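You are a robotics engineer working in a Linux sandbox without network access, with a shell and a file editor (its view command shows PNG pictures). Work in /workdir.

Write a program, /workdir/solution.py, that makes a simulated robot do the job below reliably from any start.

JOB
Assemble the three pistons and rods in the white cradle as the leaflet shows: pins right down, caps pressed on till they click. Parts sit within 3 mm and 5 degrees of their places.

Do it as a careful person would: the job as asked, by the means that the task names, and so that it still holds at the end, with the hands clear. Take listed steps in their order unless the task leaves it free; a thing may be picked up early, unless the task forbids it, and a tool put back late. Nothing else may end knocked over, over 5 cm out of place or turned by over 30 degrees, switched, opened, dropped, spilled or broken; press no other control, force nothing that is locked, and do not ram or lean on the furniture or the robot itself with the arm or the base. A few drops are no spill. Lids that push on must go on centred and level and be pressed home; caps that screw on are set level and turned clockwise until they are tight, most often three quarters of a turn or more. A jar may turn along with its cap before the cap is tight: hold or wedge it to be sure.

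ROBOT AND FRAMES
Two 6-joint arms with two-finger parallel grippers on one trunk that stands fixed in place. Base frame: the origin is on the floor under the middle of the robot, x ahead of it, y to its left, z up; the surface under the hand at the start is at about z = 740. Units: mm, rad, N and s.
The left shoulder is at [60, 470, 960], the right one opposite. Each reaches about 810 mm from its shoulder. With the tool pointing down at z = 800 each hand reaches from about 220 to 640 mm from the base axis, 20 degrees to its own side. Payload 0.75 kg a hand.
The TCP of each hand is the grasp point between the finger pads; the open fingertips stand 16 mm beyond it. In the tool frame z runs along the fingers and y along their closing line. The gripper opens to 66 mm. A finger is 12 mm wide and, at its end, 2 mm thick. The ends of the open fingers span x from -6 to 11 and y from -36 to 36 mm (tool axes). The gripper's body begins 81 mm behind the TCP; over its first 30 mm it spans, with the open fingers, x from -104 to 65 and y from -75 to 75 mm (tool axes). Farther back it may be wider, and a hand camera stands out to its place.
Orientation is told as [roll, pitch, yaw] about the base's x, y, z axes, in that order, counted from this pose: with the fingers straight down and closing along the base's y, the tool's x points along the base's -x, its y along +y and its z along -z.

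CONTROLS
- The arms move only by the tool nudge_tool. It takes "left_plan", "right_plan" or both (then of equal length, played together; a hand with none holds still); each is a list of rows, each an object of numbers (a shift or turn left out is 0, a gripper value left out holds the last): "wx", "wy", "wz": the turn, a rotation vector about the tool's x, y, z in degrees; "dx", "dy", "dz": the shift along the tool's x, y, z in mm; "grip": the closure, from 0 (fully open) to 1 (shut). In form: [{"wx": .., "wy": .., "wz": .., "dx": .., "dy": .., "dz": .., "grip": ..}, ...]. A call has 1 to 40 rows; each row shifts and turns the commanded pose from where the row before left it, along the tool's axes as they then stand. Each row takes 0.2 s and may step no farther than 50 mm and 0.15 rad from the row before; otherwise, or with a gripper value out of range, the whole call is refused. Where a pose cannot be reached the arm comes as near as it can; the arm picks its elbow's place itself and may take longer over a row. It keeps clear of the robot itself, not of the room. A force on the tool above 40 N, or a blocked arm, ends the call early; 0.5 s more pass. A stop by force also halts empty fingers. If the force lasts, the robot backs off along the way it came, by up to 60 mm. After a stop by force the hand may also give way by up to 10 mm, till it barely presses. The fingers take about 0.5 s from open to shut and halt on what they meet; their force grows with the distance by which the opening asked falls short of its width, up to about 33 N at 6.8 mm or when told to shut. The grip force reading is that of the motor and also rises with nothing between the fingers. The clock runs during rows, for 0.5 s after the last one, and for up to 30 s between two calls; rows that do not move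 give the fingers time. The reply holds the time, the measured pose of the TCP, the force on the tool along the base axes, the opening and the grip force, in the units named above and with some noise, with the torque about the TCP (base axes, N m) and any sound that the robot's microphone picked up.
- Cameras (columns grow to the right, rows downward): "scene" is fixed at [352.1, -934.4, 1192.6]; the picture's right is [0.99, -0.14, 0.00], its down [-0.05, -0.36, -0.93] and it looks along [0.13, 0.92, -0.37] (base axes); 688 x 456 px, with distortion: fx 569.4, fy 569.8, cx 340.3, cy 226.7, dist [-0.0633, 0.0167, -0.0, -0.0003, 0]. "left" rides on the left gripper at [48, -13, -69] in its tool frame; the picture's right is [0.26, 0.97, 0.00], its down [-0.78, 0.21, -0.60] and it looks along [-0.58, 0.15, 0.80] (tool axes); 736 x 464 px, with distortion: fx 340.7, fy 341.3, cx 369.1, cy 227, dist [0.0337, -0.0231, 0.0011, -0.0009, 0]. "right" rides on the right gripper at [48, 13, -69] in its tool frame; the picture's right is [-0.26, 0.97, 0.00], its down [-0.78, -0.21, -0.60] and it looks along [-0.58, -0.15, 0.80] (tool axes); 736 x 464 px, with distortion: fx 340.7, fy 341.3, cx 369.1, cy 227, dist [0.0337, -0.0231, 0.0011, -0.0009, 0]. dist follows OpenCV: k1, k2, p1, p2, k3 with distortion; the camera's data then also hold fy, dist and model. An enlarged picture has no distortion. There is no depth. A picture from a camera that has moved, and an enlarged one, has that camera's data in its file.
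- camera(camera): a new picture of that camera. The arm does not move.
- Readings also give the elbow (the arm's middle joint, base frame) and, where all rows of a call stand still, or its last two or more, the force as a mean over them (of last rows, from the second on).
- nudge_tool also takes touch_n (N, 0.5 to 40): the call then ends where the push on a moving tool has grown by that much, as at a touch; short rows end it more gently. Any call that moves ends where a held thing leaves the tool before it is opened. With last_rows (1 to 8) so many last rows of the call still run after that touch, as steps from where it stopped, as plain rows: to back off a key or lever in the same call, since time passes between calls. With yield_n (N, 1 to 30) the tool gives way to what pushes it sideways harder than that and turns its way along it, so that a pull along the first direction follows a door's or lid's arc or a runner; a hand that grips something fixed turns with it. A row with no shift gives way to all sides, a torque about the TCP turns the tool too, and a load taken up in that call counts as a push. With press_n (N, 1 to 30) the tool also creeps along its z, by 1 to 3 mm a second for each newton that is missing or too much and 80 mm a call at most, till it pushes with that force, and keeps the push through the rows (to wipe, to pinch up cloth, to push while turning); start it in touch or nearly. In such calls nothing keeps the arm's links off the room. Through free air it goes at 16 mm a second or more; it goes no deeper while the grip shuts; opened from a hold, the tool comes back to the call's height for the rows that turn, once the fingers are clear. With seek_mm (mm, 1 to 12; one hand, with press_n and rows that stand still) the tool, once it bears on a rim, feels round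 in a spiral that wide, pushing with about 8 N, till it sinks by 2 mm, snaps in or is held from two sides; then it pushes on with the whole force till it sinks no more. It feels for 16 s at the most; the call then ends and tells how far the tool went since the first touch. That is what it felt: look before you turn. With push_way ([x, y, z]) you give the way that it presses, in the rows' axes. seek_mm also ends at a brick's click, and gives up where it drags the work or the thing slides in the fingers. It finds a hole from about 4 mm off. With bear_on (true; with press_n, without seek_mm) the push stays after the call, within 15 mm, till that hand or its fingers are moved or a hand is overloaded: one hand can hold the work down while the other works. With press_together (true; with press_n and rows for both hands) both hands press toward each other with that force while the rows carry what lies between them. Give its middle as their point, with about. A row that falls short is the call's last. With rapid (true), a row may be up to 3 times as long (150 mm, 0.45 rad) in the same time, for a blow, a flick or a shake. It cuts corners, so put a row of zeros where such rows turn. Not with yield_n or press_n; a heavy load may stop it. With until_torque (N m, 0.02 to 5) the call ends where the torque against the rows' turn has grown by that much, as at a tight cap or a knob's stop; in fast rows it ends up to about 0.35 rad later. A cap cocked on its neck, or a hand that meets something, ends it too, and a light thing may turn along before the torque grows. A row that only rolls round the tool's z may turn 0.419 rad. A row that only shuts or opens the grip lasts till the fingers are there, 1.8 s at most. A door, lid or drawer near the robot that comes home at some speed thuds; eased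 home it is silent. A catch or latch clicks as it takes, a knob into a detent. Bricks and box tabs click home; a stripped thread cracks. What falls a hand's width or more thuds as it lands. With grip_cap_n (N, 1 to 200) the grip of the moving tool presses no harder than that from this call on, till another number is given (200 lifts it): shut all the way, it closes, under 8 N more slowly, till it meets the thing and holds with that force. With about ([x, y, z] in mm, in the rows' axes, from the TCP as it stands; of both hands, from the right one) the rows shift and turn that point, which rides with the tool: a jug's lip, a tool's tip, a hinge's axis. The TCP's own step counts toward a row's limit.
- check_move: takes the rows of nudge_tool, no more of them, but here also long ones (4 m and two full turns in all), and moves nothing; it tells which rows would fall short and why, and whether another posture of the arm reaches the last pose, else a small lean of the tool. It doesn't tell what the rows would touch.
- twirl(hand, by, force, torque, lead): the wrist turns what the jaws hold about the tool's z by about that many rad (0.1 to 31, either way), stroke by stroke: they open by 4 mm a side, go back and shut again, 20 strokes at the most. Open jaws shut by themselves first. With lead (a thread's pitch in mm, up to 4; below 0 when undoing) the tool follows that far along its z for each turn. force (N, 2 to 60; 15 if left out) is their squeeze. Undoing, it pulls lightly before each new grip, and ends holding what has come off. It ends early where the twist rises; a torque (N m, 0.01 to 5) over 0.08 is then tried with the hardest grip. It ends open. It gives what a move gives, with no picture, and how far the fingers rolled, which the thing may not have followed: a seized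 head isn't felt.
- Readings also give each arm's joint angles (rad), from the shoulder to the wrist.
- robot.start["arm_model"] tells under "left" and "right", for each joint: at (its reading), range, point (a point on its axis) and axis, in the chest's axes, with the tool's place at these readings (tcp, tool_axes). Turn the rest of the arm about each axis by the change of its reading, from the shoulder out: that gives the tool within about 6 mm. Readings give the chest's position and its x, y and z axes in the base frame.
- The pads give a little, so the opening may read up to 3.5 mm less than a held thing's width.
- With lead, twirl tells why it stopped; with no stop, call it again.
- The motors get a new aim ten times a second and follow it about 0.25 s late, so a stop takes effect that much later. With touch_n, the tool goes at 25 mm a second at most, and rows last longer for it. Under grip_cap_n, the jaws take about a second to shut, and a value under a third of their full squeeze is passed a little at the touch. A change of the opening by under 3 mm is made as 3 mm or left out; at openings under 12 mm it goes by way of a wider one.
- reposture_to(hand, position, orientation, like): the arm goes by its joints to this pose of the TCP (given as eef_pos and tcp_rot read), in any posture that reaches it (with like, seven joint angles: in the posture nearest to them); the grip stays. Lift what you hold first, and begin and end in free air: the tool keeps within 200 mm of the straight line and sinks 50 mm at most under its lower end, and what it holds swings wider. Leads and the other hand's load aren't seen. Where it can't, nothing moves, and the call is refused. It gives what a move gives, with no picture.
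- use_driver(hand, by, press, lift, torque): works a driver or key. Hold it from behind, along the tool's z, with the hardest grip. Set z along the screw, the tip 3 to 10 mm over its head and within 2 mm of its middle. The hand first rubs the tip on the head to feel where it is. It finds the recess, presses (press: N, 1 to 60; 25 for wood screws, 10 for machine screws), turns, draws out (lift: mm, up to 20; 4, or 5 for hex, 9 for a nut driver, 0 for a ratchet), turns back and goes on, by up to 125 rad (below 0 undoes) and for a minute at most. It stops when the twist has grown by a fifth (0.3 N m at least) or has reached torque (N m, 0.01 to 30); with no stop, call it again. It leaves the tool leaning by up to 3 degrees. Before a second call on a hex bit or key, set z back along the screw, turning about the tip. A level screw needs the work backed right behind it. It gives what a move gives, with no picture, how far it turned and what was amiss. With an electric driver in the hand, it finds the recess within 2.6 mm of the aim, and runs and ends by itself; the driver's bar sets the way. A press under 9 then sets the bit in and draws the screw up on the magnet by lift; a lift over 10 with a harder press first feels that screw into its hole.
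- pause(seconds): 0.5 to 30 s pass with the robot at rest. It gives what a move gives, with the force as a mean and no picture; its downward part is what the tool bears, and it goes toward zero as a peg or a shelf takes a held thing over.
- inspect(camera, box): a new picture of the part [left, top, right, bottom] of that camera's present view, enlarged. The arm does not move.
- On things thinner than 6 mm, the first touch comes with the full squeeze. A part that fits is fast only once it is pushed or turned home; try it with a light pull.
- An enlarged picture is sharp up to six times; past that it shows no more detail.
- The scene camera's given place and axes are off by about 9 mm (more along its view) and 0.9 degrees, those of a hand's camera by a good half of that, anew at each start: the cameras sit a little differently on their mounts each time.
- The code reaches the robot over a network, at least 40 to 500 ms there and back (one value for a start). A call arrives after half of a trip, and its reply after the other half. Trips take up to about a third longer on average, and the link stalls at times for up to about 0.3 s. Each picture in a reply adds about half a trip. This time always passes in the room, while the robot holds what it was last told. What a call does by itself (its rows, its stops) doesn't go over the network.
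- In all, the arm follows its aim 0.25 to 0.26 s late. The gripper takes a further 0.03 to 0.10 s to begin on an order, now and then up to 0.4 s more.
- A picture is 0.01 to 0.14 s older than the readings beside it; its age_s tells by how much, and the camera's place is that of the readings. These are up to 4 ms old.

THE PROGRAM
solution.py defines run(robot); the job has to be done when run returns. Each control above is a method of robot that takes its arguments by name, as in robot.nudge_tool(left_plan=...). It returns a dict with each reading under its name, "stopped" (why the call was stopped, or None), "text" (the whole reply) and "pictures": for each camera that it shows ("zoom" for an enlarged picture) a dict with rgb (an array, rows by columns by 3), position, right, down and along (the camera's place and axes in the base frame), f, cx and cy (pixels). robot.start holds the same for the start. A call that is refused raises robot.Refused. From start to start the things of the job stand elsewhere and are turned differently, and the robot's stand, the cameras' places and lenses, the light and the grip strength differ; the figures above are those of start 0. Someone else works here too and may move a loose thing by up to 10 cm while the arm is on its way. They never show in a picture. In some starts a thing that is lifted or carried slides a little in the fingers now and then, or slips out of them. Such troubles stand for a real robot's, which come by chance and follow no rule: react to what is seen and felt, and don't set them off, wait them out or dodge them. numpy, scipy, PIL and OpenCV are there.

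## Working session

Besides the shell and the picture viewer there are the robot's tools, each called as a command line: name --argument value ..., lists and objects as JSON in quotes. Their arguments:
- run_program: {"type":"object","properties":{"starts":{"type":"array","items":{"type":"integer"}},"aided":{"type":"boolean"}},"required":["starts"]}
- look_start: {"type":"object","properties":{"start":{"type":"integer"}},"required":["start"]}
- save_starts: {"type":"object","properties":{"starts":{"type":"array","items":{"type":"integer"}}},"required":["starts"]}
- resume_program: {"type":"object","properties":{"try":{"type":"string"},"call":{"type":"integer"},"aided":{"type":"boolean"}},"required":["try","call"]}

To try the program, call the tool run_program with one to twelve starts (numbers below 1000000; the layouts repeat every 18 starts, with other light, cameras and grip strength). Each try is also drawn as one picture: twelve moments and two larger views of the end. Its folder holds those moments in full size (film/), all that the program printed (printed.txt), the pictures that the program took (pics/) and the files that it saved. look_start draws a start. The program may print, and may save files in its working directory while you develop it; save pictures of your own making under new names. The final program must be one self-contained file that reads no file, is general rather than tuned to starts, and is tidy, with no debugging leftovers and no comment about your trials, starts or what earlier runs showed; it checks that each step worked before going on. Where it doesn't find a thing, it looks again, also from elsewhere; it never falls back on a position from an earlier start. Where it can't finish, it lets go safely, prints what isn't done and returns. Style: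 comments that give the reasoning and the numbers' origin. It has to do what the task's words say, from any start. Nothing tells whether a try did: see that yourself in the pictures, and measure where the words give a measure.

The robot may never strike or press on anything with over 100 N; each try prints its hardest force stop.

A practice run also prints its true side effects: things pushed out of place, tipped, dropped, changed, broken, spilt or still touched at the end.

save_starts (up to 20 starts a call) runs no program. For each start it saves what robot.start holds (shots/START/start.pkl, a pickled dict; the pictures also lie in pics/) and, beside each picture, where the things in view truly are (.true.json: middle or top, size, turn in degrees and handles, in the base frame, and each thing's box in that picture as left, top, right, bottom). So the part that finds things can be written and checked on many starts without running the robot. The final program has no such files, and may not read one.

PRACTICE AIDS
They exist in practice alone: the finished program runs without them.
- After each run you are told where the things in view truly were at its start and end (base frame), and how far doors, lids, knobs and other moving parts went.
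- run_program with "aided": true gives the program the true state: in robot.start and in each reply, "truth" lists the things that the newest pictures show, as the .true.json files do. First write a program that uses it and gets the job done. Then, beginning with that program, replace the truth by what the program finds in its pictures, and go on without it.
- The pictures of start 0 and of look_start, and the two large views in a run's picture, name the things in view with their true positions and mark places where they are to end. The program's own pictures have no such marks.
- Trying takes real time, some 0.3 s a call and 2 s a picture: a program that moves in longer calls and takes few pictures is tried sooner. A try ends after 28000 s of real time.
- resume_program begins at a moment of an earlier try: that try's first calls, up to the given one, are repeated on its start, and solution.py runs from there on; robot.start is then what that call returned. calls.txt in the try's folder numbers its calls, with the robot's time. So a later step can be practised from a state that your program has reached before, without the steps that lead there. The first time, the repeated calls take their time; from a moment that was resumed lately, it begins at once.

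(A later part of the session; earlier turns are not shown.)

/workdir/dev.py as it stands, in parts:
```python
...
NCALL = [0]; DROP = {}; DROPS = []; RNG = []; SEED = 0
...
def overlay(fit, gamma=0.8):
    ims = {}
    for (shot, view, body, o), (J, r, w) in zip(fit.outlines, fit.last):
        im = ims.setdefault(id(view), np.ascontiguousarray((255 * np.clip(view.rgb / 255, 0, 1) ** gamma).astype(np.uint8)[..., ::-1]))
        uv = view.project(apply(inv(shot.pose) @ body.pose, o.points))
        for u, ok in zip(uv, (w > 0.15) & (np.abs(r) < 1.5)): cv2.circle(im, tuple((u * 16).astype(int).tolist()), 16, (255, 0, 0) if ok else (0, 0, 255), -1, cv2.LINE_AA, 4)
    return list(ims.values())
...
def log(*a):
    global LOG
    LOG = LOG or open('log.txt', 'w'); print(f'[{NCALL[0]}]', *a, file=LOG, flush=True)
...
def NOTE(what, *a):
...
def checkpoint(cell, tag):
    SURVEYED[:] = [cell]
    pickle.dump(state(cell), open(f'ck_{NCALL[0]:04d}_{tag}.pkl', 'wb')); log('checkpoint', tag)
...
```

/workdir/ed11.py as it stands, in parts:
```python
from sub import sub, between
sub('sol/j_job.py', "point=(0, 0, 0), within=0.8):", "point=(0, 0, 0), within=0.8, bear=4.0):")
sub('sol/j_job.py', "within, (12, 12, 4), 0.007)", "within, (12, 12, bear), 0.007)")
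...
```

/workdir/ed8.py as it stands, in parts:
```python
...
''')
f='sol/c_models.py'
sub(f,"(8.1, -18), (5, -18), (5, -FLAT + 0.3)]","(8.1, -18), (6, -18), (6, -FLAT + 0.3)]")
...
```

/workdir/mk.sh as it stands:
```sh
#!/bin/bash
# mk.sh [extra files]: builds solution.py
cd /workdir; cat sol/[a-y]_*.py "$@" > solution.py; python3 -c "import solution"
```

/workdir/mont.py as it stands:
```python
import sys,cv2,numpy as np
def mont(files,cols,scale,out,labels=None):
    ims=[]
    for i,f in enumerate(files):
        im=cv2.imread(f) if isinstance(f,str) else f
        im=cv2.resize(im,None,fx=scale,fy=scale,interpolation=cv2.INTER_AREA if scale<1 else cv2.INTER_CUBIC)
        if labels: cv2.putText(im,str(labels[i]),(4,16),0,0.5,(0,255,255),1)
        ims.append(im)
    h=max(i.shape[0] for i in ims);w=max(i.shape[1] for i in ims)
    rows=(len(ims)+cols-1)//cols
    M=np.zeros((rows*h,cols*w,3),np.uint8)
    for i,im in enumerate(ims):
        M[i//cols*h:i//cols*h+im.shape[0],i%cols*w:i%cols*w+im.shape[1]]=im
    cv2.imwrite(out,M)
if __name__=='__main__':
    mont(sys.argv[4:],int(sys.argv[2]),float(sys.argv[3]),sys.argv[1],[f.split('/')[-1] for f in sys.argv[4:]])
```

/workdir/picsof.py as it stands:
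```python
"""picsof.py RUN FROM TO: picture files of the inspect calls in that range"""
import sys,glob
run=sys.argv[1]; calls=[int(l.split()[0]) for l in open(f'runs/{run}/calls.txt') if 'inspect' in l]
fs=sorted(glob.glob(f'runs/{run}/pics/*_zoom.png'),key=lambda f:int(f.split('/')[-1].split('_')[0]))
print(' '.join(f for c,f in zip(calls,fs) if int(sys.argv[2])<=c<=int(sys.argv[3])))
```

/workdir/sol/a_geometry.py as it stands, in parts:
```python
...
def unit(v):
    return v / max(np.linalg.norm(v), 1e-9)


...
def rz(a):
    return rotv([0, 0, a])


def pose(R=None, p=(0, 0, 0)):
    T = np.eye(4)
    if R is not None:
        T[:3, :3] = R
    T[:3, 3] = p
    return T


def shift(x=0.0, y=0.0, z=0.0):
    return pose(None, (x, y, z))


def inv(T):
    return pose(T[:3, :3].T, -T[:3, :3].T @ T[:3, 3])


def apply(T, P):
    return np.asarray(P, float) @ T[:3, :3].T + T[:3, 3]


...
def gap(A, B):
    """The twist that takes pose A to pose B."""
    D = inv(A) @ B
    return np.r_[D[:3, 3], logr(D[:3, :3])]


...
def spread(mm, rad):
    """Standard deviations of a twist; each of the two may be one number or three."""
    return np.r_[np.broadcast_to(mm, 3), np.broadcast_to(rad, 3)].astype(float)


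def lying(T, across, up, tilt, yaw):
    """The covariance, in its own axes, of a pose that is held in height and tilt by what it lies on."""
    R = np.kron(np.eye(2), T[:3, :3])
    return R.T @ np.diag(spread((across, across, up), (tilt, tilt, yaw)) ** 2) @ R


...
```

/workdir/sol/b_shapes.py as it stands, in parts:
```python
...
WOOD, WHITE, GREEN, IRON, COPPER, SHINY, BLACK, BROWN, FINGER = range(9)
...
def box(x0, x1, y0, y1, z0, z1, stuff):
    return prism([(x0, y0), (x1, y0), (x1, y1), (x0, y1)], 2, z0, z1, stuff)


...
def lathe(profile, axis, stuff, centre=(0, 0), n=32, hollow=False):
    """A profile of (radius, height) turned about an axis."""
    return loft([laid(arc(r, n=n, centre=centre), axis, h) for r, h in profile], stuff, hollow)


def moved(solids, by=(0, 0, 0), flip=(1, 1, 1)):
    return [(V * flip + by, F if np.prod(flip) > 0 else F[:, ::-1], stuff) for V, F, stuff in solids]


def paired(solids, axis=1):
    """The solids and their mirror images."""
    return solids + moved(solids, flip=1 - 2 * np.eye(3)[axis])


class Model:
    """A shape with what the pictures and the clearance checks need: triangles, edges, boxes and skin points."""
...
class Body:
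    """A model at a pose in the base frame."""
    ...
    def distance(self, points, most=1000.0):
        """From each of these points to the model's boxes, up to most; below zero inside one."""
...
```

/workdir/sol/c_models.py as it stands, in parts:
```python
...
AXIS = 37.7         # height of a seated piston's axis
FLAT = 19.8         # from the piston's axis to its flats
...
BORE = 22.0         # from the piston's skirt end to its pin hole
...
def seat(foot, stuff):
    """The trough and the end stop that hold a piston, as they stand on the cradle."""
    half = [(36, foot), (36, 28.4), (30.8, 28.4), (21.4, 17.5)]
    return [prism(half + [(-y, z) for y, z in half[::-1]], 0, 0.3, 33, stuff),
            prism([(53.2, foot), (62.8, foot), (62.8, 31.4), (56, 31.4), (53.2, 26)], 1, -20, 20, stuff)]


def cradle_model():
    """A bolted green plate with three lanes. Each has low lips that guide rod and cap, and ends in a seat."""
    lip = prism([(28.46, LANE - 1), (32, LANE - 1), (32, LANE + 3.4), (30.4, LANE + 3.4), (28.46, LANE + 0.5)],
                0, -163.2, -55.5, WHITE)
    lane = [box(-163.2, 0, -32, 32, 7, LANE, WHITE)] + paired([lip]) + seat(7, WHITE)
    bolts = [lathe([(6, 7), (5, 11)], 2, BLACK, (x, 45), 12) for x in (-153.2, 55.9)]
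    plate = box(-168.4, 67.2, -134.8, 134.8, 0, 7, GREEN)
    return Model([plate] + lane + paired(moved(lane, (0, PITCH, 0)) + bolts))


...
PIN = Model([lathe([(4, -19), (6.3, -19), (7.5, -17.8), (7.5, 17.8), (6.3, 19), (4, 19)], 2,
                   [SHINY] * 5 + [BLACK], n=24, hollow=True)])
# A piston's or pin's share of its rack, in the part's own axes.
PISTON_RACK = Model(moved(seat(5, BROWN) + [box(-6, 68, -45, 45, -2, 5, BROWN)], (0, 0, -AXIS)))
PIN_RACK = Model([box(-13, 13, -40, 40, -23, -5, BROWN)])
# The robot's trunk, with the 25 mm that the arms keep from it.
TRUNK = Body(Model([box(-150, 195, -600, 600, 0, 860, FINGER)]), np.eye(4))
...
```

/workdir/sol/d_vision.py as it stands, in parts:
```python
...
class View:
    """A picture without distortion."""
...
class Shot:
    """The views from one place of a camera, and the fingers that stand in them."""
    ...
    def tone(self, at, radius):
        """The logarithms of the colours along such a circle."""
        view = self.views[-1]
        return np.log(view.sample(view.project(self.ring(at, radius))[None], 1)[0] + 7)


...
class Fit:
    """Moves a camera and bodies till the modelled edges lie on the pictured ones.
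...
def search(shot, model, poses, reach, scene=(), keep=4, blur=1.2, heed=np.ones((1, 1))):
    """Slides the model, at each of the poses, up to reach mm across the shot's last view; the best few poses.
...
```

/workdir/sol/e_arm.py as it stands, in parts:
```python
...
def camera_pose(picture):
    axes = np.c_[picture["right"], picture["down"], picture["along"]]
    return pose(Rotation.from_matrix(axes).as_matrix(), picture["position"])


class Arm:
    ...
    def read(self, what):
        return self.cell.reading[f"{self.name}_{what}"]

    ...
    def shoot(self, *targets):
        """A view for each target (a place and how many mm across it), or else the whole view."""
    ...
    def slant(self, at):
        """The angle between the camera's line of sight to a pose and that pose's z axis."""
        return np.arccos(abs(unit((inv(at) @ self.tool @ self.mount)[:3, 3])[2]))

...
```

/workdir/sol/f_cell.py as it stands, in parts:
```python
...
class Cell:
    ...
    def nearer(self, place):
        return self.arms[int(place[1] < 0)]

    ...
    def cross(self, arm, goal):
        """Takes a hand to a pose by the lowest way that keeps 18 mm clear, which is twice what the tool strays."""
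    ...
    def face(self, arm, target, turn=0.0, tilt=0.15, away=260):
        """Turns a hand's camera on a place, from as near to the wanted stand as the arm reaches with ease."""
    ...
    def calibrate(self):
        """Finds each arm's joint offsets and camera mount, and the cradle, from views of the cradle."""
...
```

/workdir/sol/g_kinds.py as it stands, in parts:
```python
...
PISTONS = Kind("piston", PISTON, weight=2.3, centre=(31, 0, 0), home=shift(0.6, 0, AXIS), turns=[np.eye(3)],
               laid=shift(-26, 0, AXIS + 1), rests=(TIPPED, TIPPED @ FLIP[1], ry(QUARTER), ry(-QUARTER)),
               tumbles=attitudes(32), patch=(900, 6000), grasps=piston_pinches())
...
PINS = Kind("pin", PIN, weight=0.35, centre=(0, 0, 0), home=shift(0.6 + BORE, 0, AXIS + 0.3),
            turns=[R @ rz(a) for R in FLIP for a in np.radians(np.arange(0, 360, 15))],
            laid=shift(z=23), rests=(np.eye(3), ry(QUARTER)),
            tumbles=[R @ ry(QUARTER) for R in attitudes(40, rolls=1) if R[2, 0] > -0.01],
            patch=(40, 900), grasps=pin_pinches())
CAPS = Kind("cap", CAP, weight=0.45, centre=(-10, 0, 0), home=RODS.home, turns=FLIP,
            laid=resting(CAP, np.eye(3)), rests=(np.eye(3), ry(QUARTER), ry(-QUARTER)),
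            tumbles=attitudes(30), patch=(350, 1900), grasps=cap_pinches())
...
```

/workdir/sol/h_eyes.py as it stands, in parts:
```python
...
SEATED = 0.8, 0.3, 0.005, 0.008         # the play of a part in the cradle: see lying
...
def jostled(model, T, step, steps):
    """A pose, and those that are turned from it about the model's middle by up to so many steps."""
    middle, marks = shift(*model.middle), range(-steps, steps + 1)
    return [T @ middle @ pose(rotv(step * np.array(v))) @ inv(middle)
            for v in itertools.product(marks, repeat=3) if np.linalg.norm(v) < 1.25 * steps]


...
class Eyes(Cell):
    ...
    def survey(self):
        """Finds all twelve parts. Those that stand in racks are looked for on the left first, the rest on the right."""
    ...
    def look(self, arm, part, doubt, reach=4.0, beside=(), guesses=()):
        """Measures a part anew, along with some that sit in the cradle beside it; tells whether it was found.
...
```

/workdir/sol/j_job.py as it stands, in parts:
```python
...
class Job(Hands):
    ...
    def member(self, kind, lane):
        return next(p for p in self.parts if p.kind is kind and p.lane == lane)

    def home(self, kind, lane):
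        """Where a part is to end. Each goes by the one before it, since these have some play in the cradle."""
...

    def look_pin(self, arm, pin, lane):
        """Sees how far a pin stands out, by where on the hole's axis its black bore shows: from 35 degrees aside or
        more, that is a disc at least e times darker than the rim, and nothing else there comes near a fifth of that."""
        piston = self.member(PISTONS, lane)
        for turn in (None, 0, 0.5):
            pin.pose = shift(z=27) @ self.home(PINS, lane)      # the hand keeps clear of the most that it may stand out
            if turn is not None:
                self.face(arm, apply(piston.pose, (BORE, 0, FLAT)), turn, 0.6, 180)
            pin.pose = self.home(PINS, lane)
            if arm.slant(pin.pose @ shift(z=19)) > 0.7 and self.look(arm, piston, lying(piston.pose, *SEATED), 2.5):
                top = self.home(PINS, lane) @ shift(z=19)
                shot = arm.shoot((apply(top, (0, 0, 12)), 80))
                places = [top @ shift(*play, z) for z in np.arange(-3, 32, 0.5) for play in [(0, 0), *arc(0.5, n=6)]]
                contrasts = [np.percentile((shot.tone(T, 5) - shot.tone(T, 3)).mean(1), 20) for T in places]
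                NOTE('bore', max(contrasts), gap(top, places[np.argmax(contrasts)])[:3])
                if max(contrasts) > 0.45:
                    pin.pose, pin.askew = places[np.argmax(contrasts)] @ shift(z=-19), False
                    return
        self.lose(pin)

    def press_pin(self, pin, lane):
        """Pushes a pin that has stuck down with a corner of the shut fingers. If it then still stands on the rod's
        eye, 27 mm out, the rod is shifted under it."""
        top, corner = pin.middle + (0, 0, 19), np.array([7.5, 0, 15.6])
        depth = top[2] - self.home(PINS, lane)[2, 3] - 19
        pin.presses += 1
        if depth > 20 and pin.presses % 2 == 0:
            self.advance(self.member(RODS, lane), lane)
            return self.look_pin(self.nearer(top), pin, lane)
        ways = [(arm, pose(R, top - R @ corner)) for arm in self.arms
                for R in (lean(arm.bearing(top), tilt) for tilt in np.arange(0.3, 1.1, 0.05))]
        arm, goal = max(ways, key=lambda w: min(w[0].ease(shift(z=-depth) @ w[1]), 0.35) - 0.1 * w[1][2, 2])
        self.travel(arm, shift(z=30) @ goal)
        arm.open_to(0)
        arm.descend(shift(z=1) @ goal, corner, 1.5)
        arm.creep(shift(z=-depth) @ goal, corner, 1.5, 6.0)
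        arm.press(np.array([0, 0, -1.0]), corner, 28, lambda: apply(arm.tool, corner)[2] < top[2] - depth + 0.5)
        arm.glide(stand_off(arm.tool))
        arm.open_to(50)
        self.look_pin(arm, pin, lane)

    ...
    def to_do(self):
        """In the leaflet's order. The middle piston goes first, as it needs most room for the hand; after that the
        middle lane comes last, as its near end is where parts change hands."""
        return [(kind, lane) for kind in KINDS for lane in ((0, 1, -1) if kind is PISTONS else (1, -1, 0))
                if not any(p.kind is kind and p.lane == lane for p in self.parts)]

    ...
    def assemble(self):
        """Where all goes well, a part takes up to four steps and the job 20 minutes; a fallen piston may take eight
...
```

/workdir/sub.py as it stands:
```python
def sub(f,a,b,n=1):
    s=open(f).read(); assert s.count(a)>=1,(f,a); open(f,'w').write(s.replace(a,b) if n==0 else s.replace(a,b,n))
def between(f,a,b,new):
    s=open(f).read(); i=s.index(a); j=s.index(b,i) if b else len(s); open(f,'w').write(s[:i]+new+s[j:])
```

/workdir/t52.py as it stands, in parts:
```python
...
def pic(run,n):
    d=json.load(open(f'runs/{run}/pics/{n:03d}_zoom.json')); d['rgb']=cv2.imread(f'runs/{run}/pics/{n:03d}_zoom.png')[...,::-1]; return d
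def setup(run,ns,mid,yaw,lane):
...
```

```bash
cd /workdir && python3 - <<'E'
from sub import *
f='sol/c_models.py'
sub(f,'''def cradle_model():''','''def bolt(x, y, z):
    """A head on a plate at the height z. Were it not known, it could pass for the end of a pin."""
    return lathe([(6, z), (5, z + 4)], 2, BLACK, (x, y), 12)


def cradle_model():''')
sub(f,'''    bolts = [lathe([(6, 7), (5, 11)], 2, BLACK, (x, 45), 12) for x in (-153.2, 55.9)]
''','''    bolts = [bolt(x, 45, 7) for x in (-153.2, 55.9)]
''')
sub(f,'''PISTON_RACK = Model(moved(seat(5, BROWN) + [box(-6, 68, -45, 45, -2, 5, BROWN)], (0, 0, -AXIS)))
PIN_RACK = Model([box(-13, 13, -40, 40, -23, -5, BROWN)])
''','''PISTON_RACK = Model(moved(seat(5, BROWN) + [box(-6, 68, -45, 45, -2, 5, BROWN)] + paired([bolt(55.9, 45, 5)]),
                          (0, 0, -AXIS)))
PIN_RACK = Model([box(-15, 15, -24, 24, -19, -5, BROWN), box(-15, 15, -40, 40, -23, -19, BROWN)]
                 + paired([bolt(0, 32, -19)]))
''')
f='sol/j_job.py'
between(f,'    def look_pin(','    def press_pin(','''    def look_in_hole(self, arm, pin, lane):
        """Tells whether the pin is in its hole, and measures how far it stands out, by where its black bore shows: from
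        40 degrees aside or more, that is a disc at least e times darker than the rim, and nothing else there comes
        near half of that. With 0.6 mm of play in a wall of 10 mm, a pin that stands out may lean by 0.12 rad."""
        piston, known = self.member(PISTONS, lane), pin.pose
        for turn in (None, 0, 0.5):
            pin.pose = shift(z=27) @ self.home(PINS, lane)      # the hand keeps clear of the most that it may stand out
            if turn is not None:
                self.face(arm, apply(piston.pose, (BORE, 0, FLAT)), turn, 0.6, 180)
            pin.pose = self.home(PINS, lane)
            if arm.slant(pin.pose @ shift(z=19)) > 0.7 and self.look(arm, piston, lying(piston.pose, *SEATED), 2.5):
                top = self.home(PINS, lane) @ shift(z=19)
                shot = arm.shoot((apply(top, (0, 0, 12)), 80))
                across = unit(np.cross((inv(top) @ shot.pose)[:3, 3], (0, 0, 1)))
                places = [top @ shift(*across * side * (0.5 + 0.12 * max(z, 0)) + (0, 0, z))
                          for z in np.arange(-3, 32, 0.5) for side in np.linspace(-1, 1, 13)]
                contrasts = [np.percentile((shot.tone(T, 5) - shot.tone(T, 3)).mean(1), 20) for T in places]
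                NOTE('bore', max(contrasts), gap(top, places[np.argmax(contrasts)])[:3])
                if max(contrasts) > 0.7:
                    pin.pose, pin.askew = places[np.argmax(contrasts)] @ shift(z=-19), False
                    return True
        pin.pose = known
        return False

    def look_pin(self, arm, pin, lane):
        if not self.look_in_hole(arm, pin, lane):
            super().lose(pin)

    def lose(self, part):
        """A pin that is gone may be in its hole, where the search among loose things would not find it."""
        if part.kind is PINS and self.cradle.distance(part.middle) < 100:
            self.look_pin(self.nearer(part.middle), part, self.to_do()[0][1])
        else:
            super().lose(part)

''')
E
sed -n '/def look_in_hole/,/def press_pin/p' sol/j_job.py | tail -22; grep -n "def distance" -A14 sol/b_shapes.py; grep -n "def shoot" -A26 sol/e_arm.py; cat sub.py
```

```text
                places = [top @ shift(*across * side * (0.5 + 0.12 * max(z, 0)) + (0, 0, z))
                          for z in np.arange(-3, 32, 0.5) for side in np.linspace(-1, 1, 13)]
                contrasts = [np.percentile((shot.tone(T, 5) - shot.tone(T, 3)).mean(1), 20) for T in places]
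                NOTE('bore', max(contrasts), gap(top, places[np.argmax(contrasts)])[:3])
                if max(contrasts) > 0.7:
                    pin.pose, pin.askew = places[np.argmax(contrasts)] @ shift(z=-19), False
                    return True
        pin.pose = known
        return False

    def look_pin(self, arm, pin, lane):
        if not self.look_in_hole(arm, pin, lane):
            super().lose(pin)

    def lose(self, part):
        """A pin that is gone may be in its hole, where the search among loose things would not find it."""
        if part.kind is PINS and self.cradle.distance(part.middle) < 100:
            self.look_pin(self.nearer(part.middle), part, self.to_do()[0][1])
        else:
            super().lose(part)

    def press_pin(self, pin, lane):
119:    def distance(self, points, most=1000.0):
120-        """From each of these points to the model's boxes, up to most; below zero inside one."""
121-        P, (lo, hi) = apply(inv(self.pose), points), self.model.boxes.transpose(1, 0, 2)
122-        near = ((P > lo.min(0) - most) & (P < hi.max(0) + most)).all(-1)
123-        out = np.maximum(lo - P[near][:, None], P[near][:, None] - hi)
124-        least = np.full(near.shape, float(most))
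125-        least[near] = (np.linalg.norm(np.maximum(out, 0), axis=2) + np.minimum(out.max(2), 0)).min(1, initial=most)
126-        return least
127-
128-
242:    def shoot(self, *targets):
243-        """A view for each target (a place and how many mm across it), or else the whole view."""
244-        camera, lens = self.tool @ self.mount, self.lens
245-        size = np.array(lens["rgb"].shape[1::-1])
246-        boxes = []
247-        for place, across in targets or [(apply(camera, (0, 0, 1)), 9)]:
248-            P = apply(inv(camera), place)
249-            # Enlarging shows more detail up to six times.
250-            half = size / 2 * np.clip(across * lens["f"] / max(P[2], 1) / size[1], 1 / 6, 1)
251-            middle = np.clip(lens["f"] * P[:2] / max(P[2], 1) + (lens["cx"], lens["cy"]), half, size - half)
252-            box = [int(v) for v in (*(middle - half), *(middle + half))]
253-            if box not in boxes:
254-                boxes.append(box)
255-        views = [View(self.cell.call("inspect", camera=self.name, box=box)["pictures"]["zoom"]) for box in boxes]
256-        return Shot(camera, views, (self.hand()[0], inv(self.mount)))
257-
258-    def sight(self, target, azimuth, tilt, away):
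259-        """The tool pose that shows a place in the upper part of the picture, which the fingers leave free."""
260-        R = lean(azimuth, tilt)
261-        ray = self.mount[:3, :3] @ (0, -0.34, 0.94)
262-        return pose(R, target - R @ (self.mount[:3, 3] + away * ray))
263-
264-    def slant(self, at):
265-        """The angle between the camera's line of sight to a pose and that pose's z axis."""
266-        return np.arccos(abs(unit((inv(at) @ self.tool @ self.mount)[:3, 3])[2]))
267-
268-    def bearing(self, place):
def sub(f,a,b,n=1):
    s=open(f).read(); assert s.count(a)>=1,(f,a); open(f,'w').write(s.replace(a,b) if n==0 else s.replace(a,b,n))
def between(f,a,b,new):
    s=open(f).read(); i=s.index(a); j=s.index(b,i) if b else len(s); open(f,'w').write(s[:i]+new+s[j:])
```

```bash
cd /workdir && python3 - <<'E'
from sub import *
f='sol/j_job.py'
between(f,'    def look_in_hole(','    def press_pin(','''    def find_bore(self, arm, pin, lane, turn):
        """Tells whether the pin is in its hole, and measures how far it stands out; with no turn, from where the hand is.

        From 40 degrees aside or more, its bore is a disc at least e times darker than the rim, and nothing else there
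        comes near half of that. With 0.6 mm of play in a wall of 10 mm, a pin that stands out may lean by 0.12 rad.
        """
        piston, known = self.member(PISTONS, lane), pin.pose
        if turn is not None:
            pin.pose = shift(z=27) @ self.home(PINS, lane)      # the hand keeps clear of the most that it may stand out
            self.face(arm, apply(piston.pose, (BORE, 0, FLAT)), turn, 0.6, 180)
        pin.pose = self.home(PINS, lane)
        if arm.slant(pin.pose @ shift(z=19)) > 0.7 and self.look(arm, piston, lying(piston.pose, *SEATED), 2.5):
            top = self.home(PINS, lane) @ shift(z=19)
            shot = arm.shoot((apply(top, (0, 0, 12)), 80))
            across = unit(np.cross((inv(top) @ shot.pose)[:3, 3], (0, 0, 1)))
            places = [top @ shift(*across * side * (0.5 + 0.12 * max(z, 0)) + (0, 0, z))
                      for z in np.arange(-3, 32, 0.5) for side in np.linspace(-1, 1, 13)]
            contrasts = [np.percentile((shot.tone(T, 5) - shot.tone(T, 3)).mean(1), 20) for T in places]
            NOTE('bore', max(contrasts), gap(top, places[np.argmax(contrasts)])[:3], arm.slant(top))
            if max(contrasts) > 0.7:
                pin.pose, pin.askew = places[np.argmax(contrasts)] @ shift(z=-19), False
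                return True
        pin.pose = known
        return False

    def look_pin(self, arm, pin, lane):
        if not any(self.find_bore(arm, pin, lane, turn) for turn in (None, 0)):
            self.lose(pin)

    def lose(self, part):
        """A pin that is gone may be in its hole, where the search among loose things would not find it."""
        if part.kind is PINS:
            lane = self.to_do()[0][1]
            if any(self.find_bore(self.nearer(self.lane(lane)[:3, 3]), part, lane, turn) for turn in (0.5, -0.2)):
                return
        super().lose(part)

''')
E
cat > t54.py <<'E'
exec(open('t52.py').read().split("if __name__")[0])
for ns in ((722,723,724),(726,727,728)):
    shot,cradle,parts,fit=setup('059_start175',ns,(642,-23),1,0); top=parts[0].pose@shift(BORE,0,19.3)
    across = unit(np.cross((inv(top) @ shot.pose)[:3, 3], (0, 0, 1)))
    places = [top @ shift(*across * side * (0.5 + 0.12 * max(z, 0)) + (0, 0, z)) for z in np.arange(-3, 32, 0.5) for side in np.linspace(-1, 1, 13)]
    c=np.array([np.percentile((shot.tone(T,5)-shot.tone(T,3)).mean(1),20) for T in places]); print(c.max(),gap(top,places[c.argmax()])[:3])
nof=(PIN,shift(z=-100)); ims=[]
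R=rz(np.radians(1.3))
for n,racks in ((1268,[Body(PISTON_RACK,pose(R,(x,y,779))@shift(-26)) for x,y in ((614,276),(612,366),(616,186))]),(1297,[Body(PIN_RACK,pose(R,(x,y,763))) for x,y in ((482,205),(480,253))])):
    p=pic('059_start175',n); s=Shot(camera_pose(p),[View(p)],nof)
    s.pose=racks[0].pose@inv(search(s,racks[0].model,jostled(racks[0].model,racks[0].pose,0.05,1),25)[0])@s.pose
    for r in (5,3): f=Fit(s,{s:spread(10,0.06)},racks,racks,r)
    print(f.share.values()); ims+=overlay(f)
cv2.imwrite('/tmp/m.png',np.hstack([cv2.resize(ims[0][20:252,330:698],None,fx=2,fy=2)[:ims[1].shape[0]],ims[1][:464]]))
E
python3 t54.py
```

```text
1.7031435 [-0.86  1.49 24.5 ]
1.8090633 [-2.55  1.52 25.5 ]
dict_values([np.float64(0.7117516629711752), np.float64(0.6853281853281853), np.float64(0.6004901960784313)])
dict_values([np.float64(0.7216981132075472), np.float64(0.06666666666666667)])
```

View /tmp/m.png

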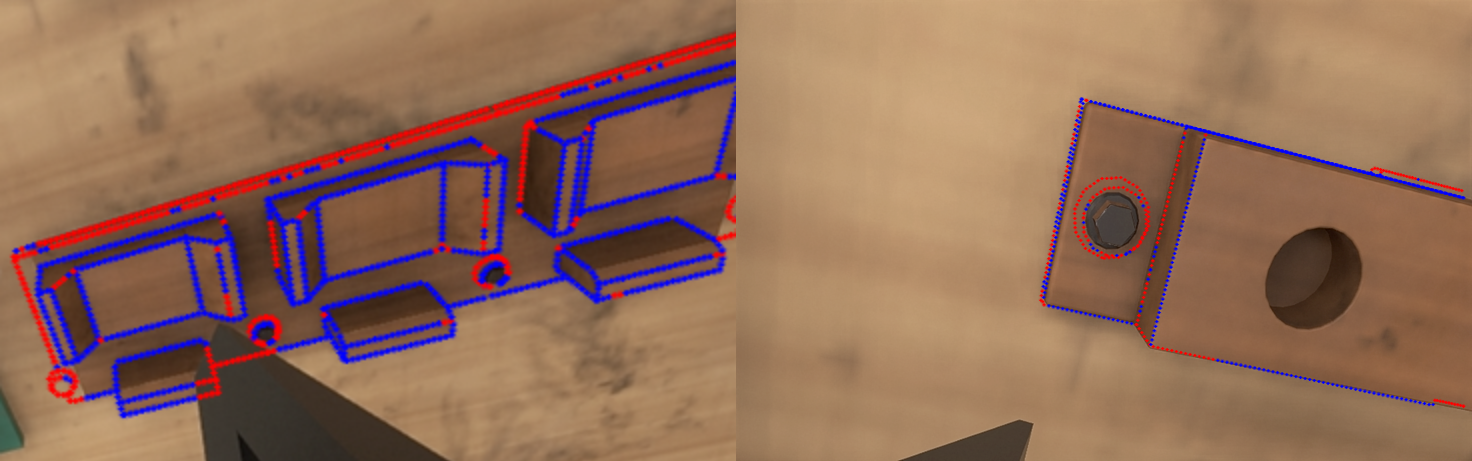

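```bash
cd /workdir && cat > exp2.py <<'E'
DROP={'pin':1}; SEED=3
class Probe(Job):
    probed=False
    def work(self):
        if self.to_do()[0][0] is PINS and not self.probed:
            self.probed=True; pin=next(p for p in self.parts if p.kind is PINS)
            for lane in (1,0,-1):
                for turn in (0.5,0,-0.2):
                    log('EMPTY',lane,turn,self.find_bore(self.nearer(self.lane(lane)[:3,3]),pin,lane,turn))
        if self.to_do()[0][0] is CAPS: raise KeyboardInterrupt
        super().work()
def run(robot):
    t0=time.time(); job=Probe(robot)
    try:
        job.calibrate(); job.survey(); checkpoint(job,'survey')
        job.assemble()
    except KeyboardInterrupt: print('PINS DONE')
    except Trouble as t: print('FAILED',t)
    except Exception: print(traceback.format_exc()[-700:])
    print(NCALL,round(time.time()-t0),round(time.process_time()),TROUBLES)
E
./mk.sh dev.py exp2.py && echo ok
```

```text
ok
```

run_program --starts '[175,152,26,147]'

```text
start 175: the program ran to its end; ended at 1310 s after 942 calls; force stops 0; side effects: none; picture: runs/060_start175/film.png
truly, at the start (base frame, mm): piston middle [612.0, 366.0, 779.0], turned -89.0 degrees; connecting rod middle [597.0, -229.0, 748.0], turned -85.0 degrees; gudgeon pin middle [479.0, 301.0, 763.0], turned -89.0 degrees; piston middle [614.0, 276.0, 779.0], turned -89.0 degrees; connecting rod middle [676.0, -323.0, 748.0], turned -86.0 degrees; gudgeon pin middle [480.0, 253.0, 763.0], turned -89.0 degrees; piston middle [616.0, 186.0, 779.0], turned -89.0 degrees; connecting rod middle [614.0, -449.0, 748.0], turned -99.0 degrees; gudgeon pin middle [482.0, 205.0, 763.0], turned -89.0 degrees; big-end cap middle [381.0, -124.0, 748.0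], turned -127.0 degrees; big-end cap middle [488.0, -273.0, 748.0], turned -97.0 degrees; big-end cap middle [543.0, -319.0, 748.0], turned -93.0 degrees
truly, at the end (base frame, mm): piston middle [644.0, -113.0, 779.0], turned -89.0 degrees; connecting rod middle [576.0, 66.0, 778.0], turned -88.0 degrees; gudgeon pin middle [637.0, -23.0, 780.0], turned -72.0 degrees; piston middle [638.0, 67.0, 779.0], turned -89.0 degrees; connecting rod middle [582.0, -115.0, 778.0], turned -88.0 degrees; gudgeon pin middle [640.0, -113.0, 780.0], turned 138.0 degrees; piston middle [641.0, -23.0, 779.0], turned -89.0 degrees; connecting rod middle [579.0, -24.0, 778.0], turned -88.0 degrees; gudgeon pin middle [634.0, 68.0, 780.0], turned -131.0 degrees; big-end cap middle [381.0, -124.0, 748.0], turned -127.0 degrees; big-end cap middle [488.0, -273.0, 748.0], turned -97.0 degrees; big-end cap middle [543.0, -319.0, 748.0], turned -93.0 degrees; leaflet middle [833.0, 74.0, 873.0], turned -85.0 degrees
PINS DONE
[942] 1765 84 ['165 the piston needs another grasp', '265 the piston has slid in the fingers', '267 the held thing left the tool; the comman', '300 the piston sits too badly in the fingers', '366 the fingers did not close on the rod as ', '373 the rod is not where it was', '845 test drop pin']

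start 152: the program ran to its end; ended at 2117 s after 1162 calls; force stops 0; side effects: none; picture: runs/060_start152/film.png
truly, at the start (base frame, mm): piston middle [603.0, 362.0, 779.0], turned -87.0 degrees; connecting rod middle [692.0, -226.0, 748.0], turned -79.0 degrees; gudgeon pin middle [472.0, 293.0, 763.0], turned -87.0 degrees; piston middle [607.0, 272.0, 779.0], turned -87.0 degrees; connecting rod middle [625.0, -326.0, 748.0], turned -95.0 degrees; gudgeon pin middle [474.0, 245.0, 763.0], turned -87.0 degrees; piston middle [612.0, 182.0, 779.0], turned -87.0 degrees; connecting rod middle [649.0, -444.0, 748.0], turned -94.0 degrees; gudgeon pin middle [477.0, 197.0, 763.0], turned -87.0 degrees; big-end cap middle [392.0, -126.0, 748.0], turned -50.0 degrees; big-end cap middle [488.0, -249.0, 748.0], turned -49.0 degrees; big-end cap middle [394.0, -352.0, 748.0], turned -55.0 degrees
truly, at the end (base frame, mm): piston middle [648.0, -116.0, 779.0], turned -87.0 degrees; connecting rod middle [576.0, 61.0, 778.0], turned -86.0 degrees; gudgeon pin middle [472.0, 293.0, 763.0], turned -87.0 degrees; piston middle [637.0, 64.0, 779.0], turned -87.0 degrees; connecting rod middle [586.0, -119.0, 778.0], turned -86.0 degrees; gudgeon pin middle [580.0, -71.0, 756.0], turned 99.0 degrees; piston middle [643.0, -25.0, 779.0], turned -87.0 degrees; connecting rod middle [581.0, -29.0, 778.0], turned -88.0 degrees; gudgeon pin middle [633.0, 64.0, 780.0], turned -142.0 degrees; big-end cap middle [392.0, -126.0, 748.0], turned -50.0 degrees; big-end cap middle [488.0, -249.0, 748.0], turned -49.0 degrees; big-end cap middle [394.0, -352.0, 748.0], turned -55.0 degrees; leaflet middle [873.0, 89.0, 873.0], turned -74.0 degrees
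FAILED gave up on a pin: no hand can take the pin where it lies
[1162] 3088 504 ['101 the held thing left the tool; the comman', '117 the piston needs another grasp', '224 the piston sits too badly in the fingers', '474 the rod has slid in the fingers', '715 test drop pin', '795 no hand can take the pin where it lies', '816 no hand can take the pin where it lies', '837 no hand can take the pin where it lies', '858 no hand can take the pin where it lies', '910 no hand can take the pin where it lies', '931 no hand can take the pin where it lies', '952 no hand can take the pin where it lies', '973 no hand can take the pin where it lies', '994 no hand can take the pin where it lies', '1015 no hand can take the pin where it lies', '1036 no hand can take the pin where it lies', '1057 no hand can take the pin where it lies', '1078 no hand can take the pin where it lies', '1099 no hand can take the pin where it lies', '1120 no hand can take the pin where it lies', '1141 no hand can take the pin where it lies', '1162 no hand can take the pin where it lies']

start 26: the program ran to its end; ended at 1237 s after 869 calls; force stops 0; side effects: none; picture: runs/060_start26/film.png
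truly, at the start (base frame, mm): piston middle [603.0, 362.0, 779.0], turned -87.0 degrees; connecting rod middle [692.0, -226.0, 748.0], turned -79.0 degrees; gudgeon pin middle [472.0, 293.0, 763.0], turned -87.0 degrees; piston middle [607.0, 272.0, 779.0], turned -87.0 degrees; connecting rod middle [625.0, -326.0, 748.0], turned -95.0 degrees; gudgeon pin middle [474.0, 245.0, 763.0], turned -87.0 degrees; piston middle [612.0, 182.0, 779.0], turned -87.0 degrees; connecting rod middle [649.0, -444.0, 748.0], turned -94.0 degrees; gudgeon pin middle [477.0, 197.0, 763.0], turned -87.0 degrees; big-end cap middle [392.0, -126.0, 748.0], turned -50.0 degrees; big-end cap middle [488.0, -249.0, 748.0], turned -49.0 degrees; big-end cap middle [394.0, -352.0, 748.0], turned -55.0 degrees
truly, at the end (base frame, mm): piston middle [647.0, -116.0, 779.0], turned -86.0 degrees; connecting rod middle [576.0, 59.0, 778.0], turned -87.0 degrees; gudgeon pin middle [639.0, -27.0, 780.0], turned 35.0 degrees; piston middle [638.0, 62.0, 779.0], turned -87.0 degrees; connecting rod middle [586.0, -120.0, 778.0], turned -86.0 degrees; gudgeon pin middle [643.0, -116.0, 780.0], turned -37.0 degrees; piston middle [643.0, -27.0, 779.0], turned -86.0 degrees; connecting rod middle [582.0, -29.0, 778.0], turned -88.0 degrees; gudgeon pin middle [634.0, 62.0, 780.0], turned -140.0 degrees; big-end cap middle [392.0, -126.0, 748.0], turned -50.0 degrees; big-end cap middle [488.0, -249.0, 748.0], turned -49.0 degrees; big-end cap middle [394.0, -352.0, 748.0], turned -55.0 degrees; leaflet middle [873.0, 89.0, 873.0], turned -74.0 degrees
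PINS DONE
[869] 1581 68 ['180 the piston sits too badly in the fingers', '350 the held thing left the tool; the comman', '396 the held thing left the tool; the comman', '723 test drop pin']

start 147: the program ran to its end; ended at 1011 s after 747 calls; force stops 0; side effects: none; picture: runs/060_start147/film.png
truly, at the start (base frame, mm): piston middle [580.0, 373.0, 779.0], turned -86.0 degrees; connecting rod middle [625.0, -225.0, 748.0], turned -91.0 degrees; gudgeon pin middle [452.0, 301.0, 763.0], turned -86.0 degrees; piston middle [587.0, 283.0, 779.0], turned -86.0 degrees; connecting rod middle [678.0, -309.0, 748.0], turned -85.0 degrees; gudgeon pin middle [455.0, 253.0, 763.0], turned -86.0 degrees; piston middle [594.0, 193.0, 779.0], turned -86.0 degrees; connecting rod middle [671.0, -435.0, 748.0], turned -83.0 degrees; gudgeon pin middle [459.0, 205.0, 763.0], turned -86.0 degrees; big-end cap middle [474.0, -212.0, 748.0], turned -97.0 degrees; big-end cap middle [411.0, -297.0, 748.0], turned -93.0 degrees; big-end cap middle [531.0, -323.0, 748.0], turned -67.0 degrees
truly, at the end (base frame, mm): piston middle [638.0, -103.0, 779.0], turned -84.0 degrees; connecting rod middle [561.0, 71.0, 778.0], turned -86.0 degrees; gudgeon pin middle [626.0, -15.0, 780.0], turned -59.0 degrees; piston middle [623.0, 76.0, 779.0], turned -86.0 degrees; connecting rod middle [576.0, -108.0, 778.0], turned -85.0 degrees; gudgeon pin middle [634.0, -103.0, 780.0], turned 85.0 degrees; piston middle [630.0, -14.0, 779.0], turned -84.0 degrees; connecting rod middle [569.0, -19.0, 778.0], turned -86.0 degrees; gudgeon pin middle [619.0, 76.0, 780.0], turned -119.0 degrees; big-end cap middle [474.0, -212.0, 748.0], turned -97.0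 degrees; big-end cap middle [411.0, -297.0, 748.0], turned -93.0 degrees; big-end cap middle [531.0, -323.0, 748.0], turned -67.0 degrees; leaflet middle [814.0, 87.0, 873.0], turned -88.0 degrees
PINS DONE
[747] 1313 40 ['560 test drop pin', '660 the held thing left the tool; the comman']
```

```bash
cd /workdir; for s in 175 152 26 147; do echo == $s; grep "bore\|EMPTY\|TEST\|found pin" runs/060_start$s/log.txt | cut -c1-100 | awk '/bore/{printf "%s %.2f %s %s %s %s| ",$1,$3,$(NF-3),$(NF-2),$(NF-1),substr($NF,1,4); next} /EMPTY/{printf "%s %s %s\n",$3,$4,$5;next} {print}' | head -16 | cut -c1-330; done; python3 mont.py /tmp/m.png 3 0.7 $(python3 picsof.py 060_start152 1142 1162 | tr ' ' '\n' | tail -3)
```

```text
== 175
[607] 0.00 -0.94 10.5 ] 0.88| 1 0.5 False
[611] 0.04 -0.45 1. ] 0.88| 1 0 False
[615] 0.05 2.12 14.5 ] 0.89| 1 -0.2 False
[620] 0.02 -0.18 -3. ] 0.90| 0 0.5 False
[624] 0.02 0.36 -3. ] 0.89| 0 0 False
[628] 0.07 -2.18 15. ] 0.90| 0 -0.2 False
[632] 0.02 0.3 -3. ] 0.88| -1 0.5 False
[636] 0.00 -1.62 25.5 ] 0.88| -1 0 False
[640] 0.08 -2.3 15.5 ] 0.89| -1 -0.2 False
[707] 1.22 0.28 0.5 ] 1.23| [784] 0.58 [-0. -0. 26.] 1.18| [788] 2.33 [-0. -0. 25.5] 0.88| [830] 1.64 0. -0. 0.5] 0.73| [844] TEST DROP pin [477.76 309.12 786.89] 13.7
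[942] 1.84 0.14 0. ] 0.87| 
== 152
[585] 0.04 -1.08 18. ] 0.92| 1 0.5 False
[589] 0.07 3.01 31.5 ] 0.90| 1 0 False
[593] 0.05 -2.71 20. ] 0.92| 1 -0.2 False
[598] 0.01 -2.4 31.5 ] 0.94| 0 0.5 False
[602] 0.04 1.82 30.5 ] 0.90| 0 0 False
[606] 0.08 -2.14 14.5 ] 0.90| 0 -0.2 False
[610] 0.04 -1.48 16. ] 0.89| -1 0.5 False
[614] 0.03 -0.46 -3. ] 0.88| -1 0 False
[618] 0.11 0.4 -2.2 14.5] 0.89| -1 -0.2 False
[660] 1.39 0.18 0.5 ] 1.12| [714] TEST DROP pin [ 642.05 -116.51  871.69] 0.0
[721] 0.02 -2.5 30. ] 0.86| [725] 0.10 -1.88 15. ] 0.86| [774] found pin [582.5 -73.7 753.8] [   9.    89.9 -161.9] False False
[786] 0.02 -1.58 28. ] 0.89| [790] 0.10 -2.19 14.5 ] 0.88| [795] found pin [584.2 -73.8 753.5] [  17.6   90.  -153.1] False False
[807] 0.02 -2.26 26.5 ] 0.89| [811] 0.10 -2.13 14. ] 0.89| [816] found pin [583.8 -73.9 753.5] [  12.    90.  -158.7] False False
[828] 0.03 -1.52 16.5 ] 0.87| [832] 0.11 -2.26 15. ] 0.86| [837] found pin [584.3 -73.5 753.6] [-177.1   90.    12.1] False False
[849] 0.02 -2.4 28. ] 0.87| [853] 0.11 -2.25 15. ] 0.85| [858] found pin [584.5 -73.5 753.4] [ 89.7  90.  -81. ] False False
[901] 0.03 -1.54 16.5 ] 0.87| [905] 0.11 -1.88 15. ] 0.87| [910] found pin [584.6 -73.9 753.4] [168.3  90.   -2.4] False False
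== 26
[573] 0.02 -1.09 18. ] 0.90| 1 0.5 False
[577] 0.03 [-0. 0. 21.5] 0.87| 1 0 False
[581] 0.02 -2.35 21. ] 0.89| 1 -0.2 False
[586] 0.02 0.26 -3. ] 0.90| 0 0.5 False
[590] 0.03 -3.59 30.5 ] 0.90| 0 0 False
[594] 0.04 -2.11 14.5 ] 0.90| 0 -0.2 False
[598] 0.02 -2.33 27. ] 0.90| -1 0.5 False
[602] 0.00 -2.05 14.5 ] 0.90| -1 0 False
[606] 0.07 -2.19 14.5 ] 0.91| -1 -0.2 False
[674] 1.13 -0.5 0. ] 1.21| [722] TEST DROP pin [465.17 -38.11 844.2 ] 0.0
[729] 0.02 -1.59 28. ] 0.89| [733] 0.06 -1.82 14.5 ] 0.92| [741] found pin [351.9  20.5 745.9] [  -1.2   89.8 -133.3] False False
[787] 1.02 -0.24 0. ] 1.28| [869] 1.20 0.18 0.5 ] 1.06| 
== 147
[430] 0.07 -1.25 18.5 ] 0.90| 1 0.5 False
[434] 0.05 -0.43 21.5 ] 0.88| 1 0 False
[438] 0.04 -0.75 4. ] 0.90| 1 -0.2 False
[443] 0.01 0.15 9. ] 0.92| 0 0.5 False
[447] 0.03 0.94 22.5 ] 0.89| 0 0 False
[451] 0.08 -2.21 15. ] 0.89| 0 -0.2 False
[455] 0.06 -1.56 16.5 ] 0.88| -1 0.5 False
[459] 0.14 -2.53 30. ] 0.87| -1 0 False
[463] 0.11 -2.26 15. ] 0.88| -1 -0.2 False
[515] 1.11 -0.56 0.5 ] 1.17| [559] TEST DROP pin [456.12 -32.23 837.13] 0.0
[566] 0.03 -2.65 31.5 ] 0.87| [570] 0.10 -1.55 15.5 ] 0.87| [572] found pin [488.8 -28.7 773.6] [ -7.8  89.9 176.7] False False
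[644] 1.13 0.53 0.5 ] 1.29| [667] 0.01 0. 0. 30.5] 0.90| [671] 0.08 -2.2 15. ] 0.90| [674] found pin [455.7 296.  762.8] [-0.   0.   0.2] False False
[747] 2.00 0.37 0. ] 0.89| 
```

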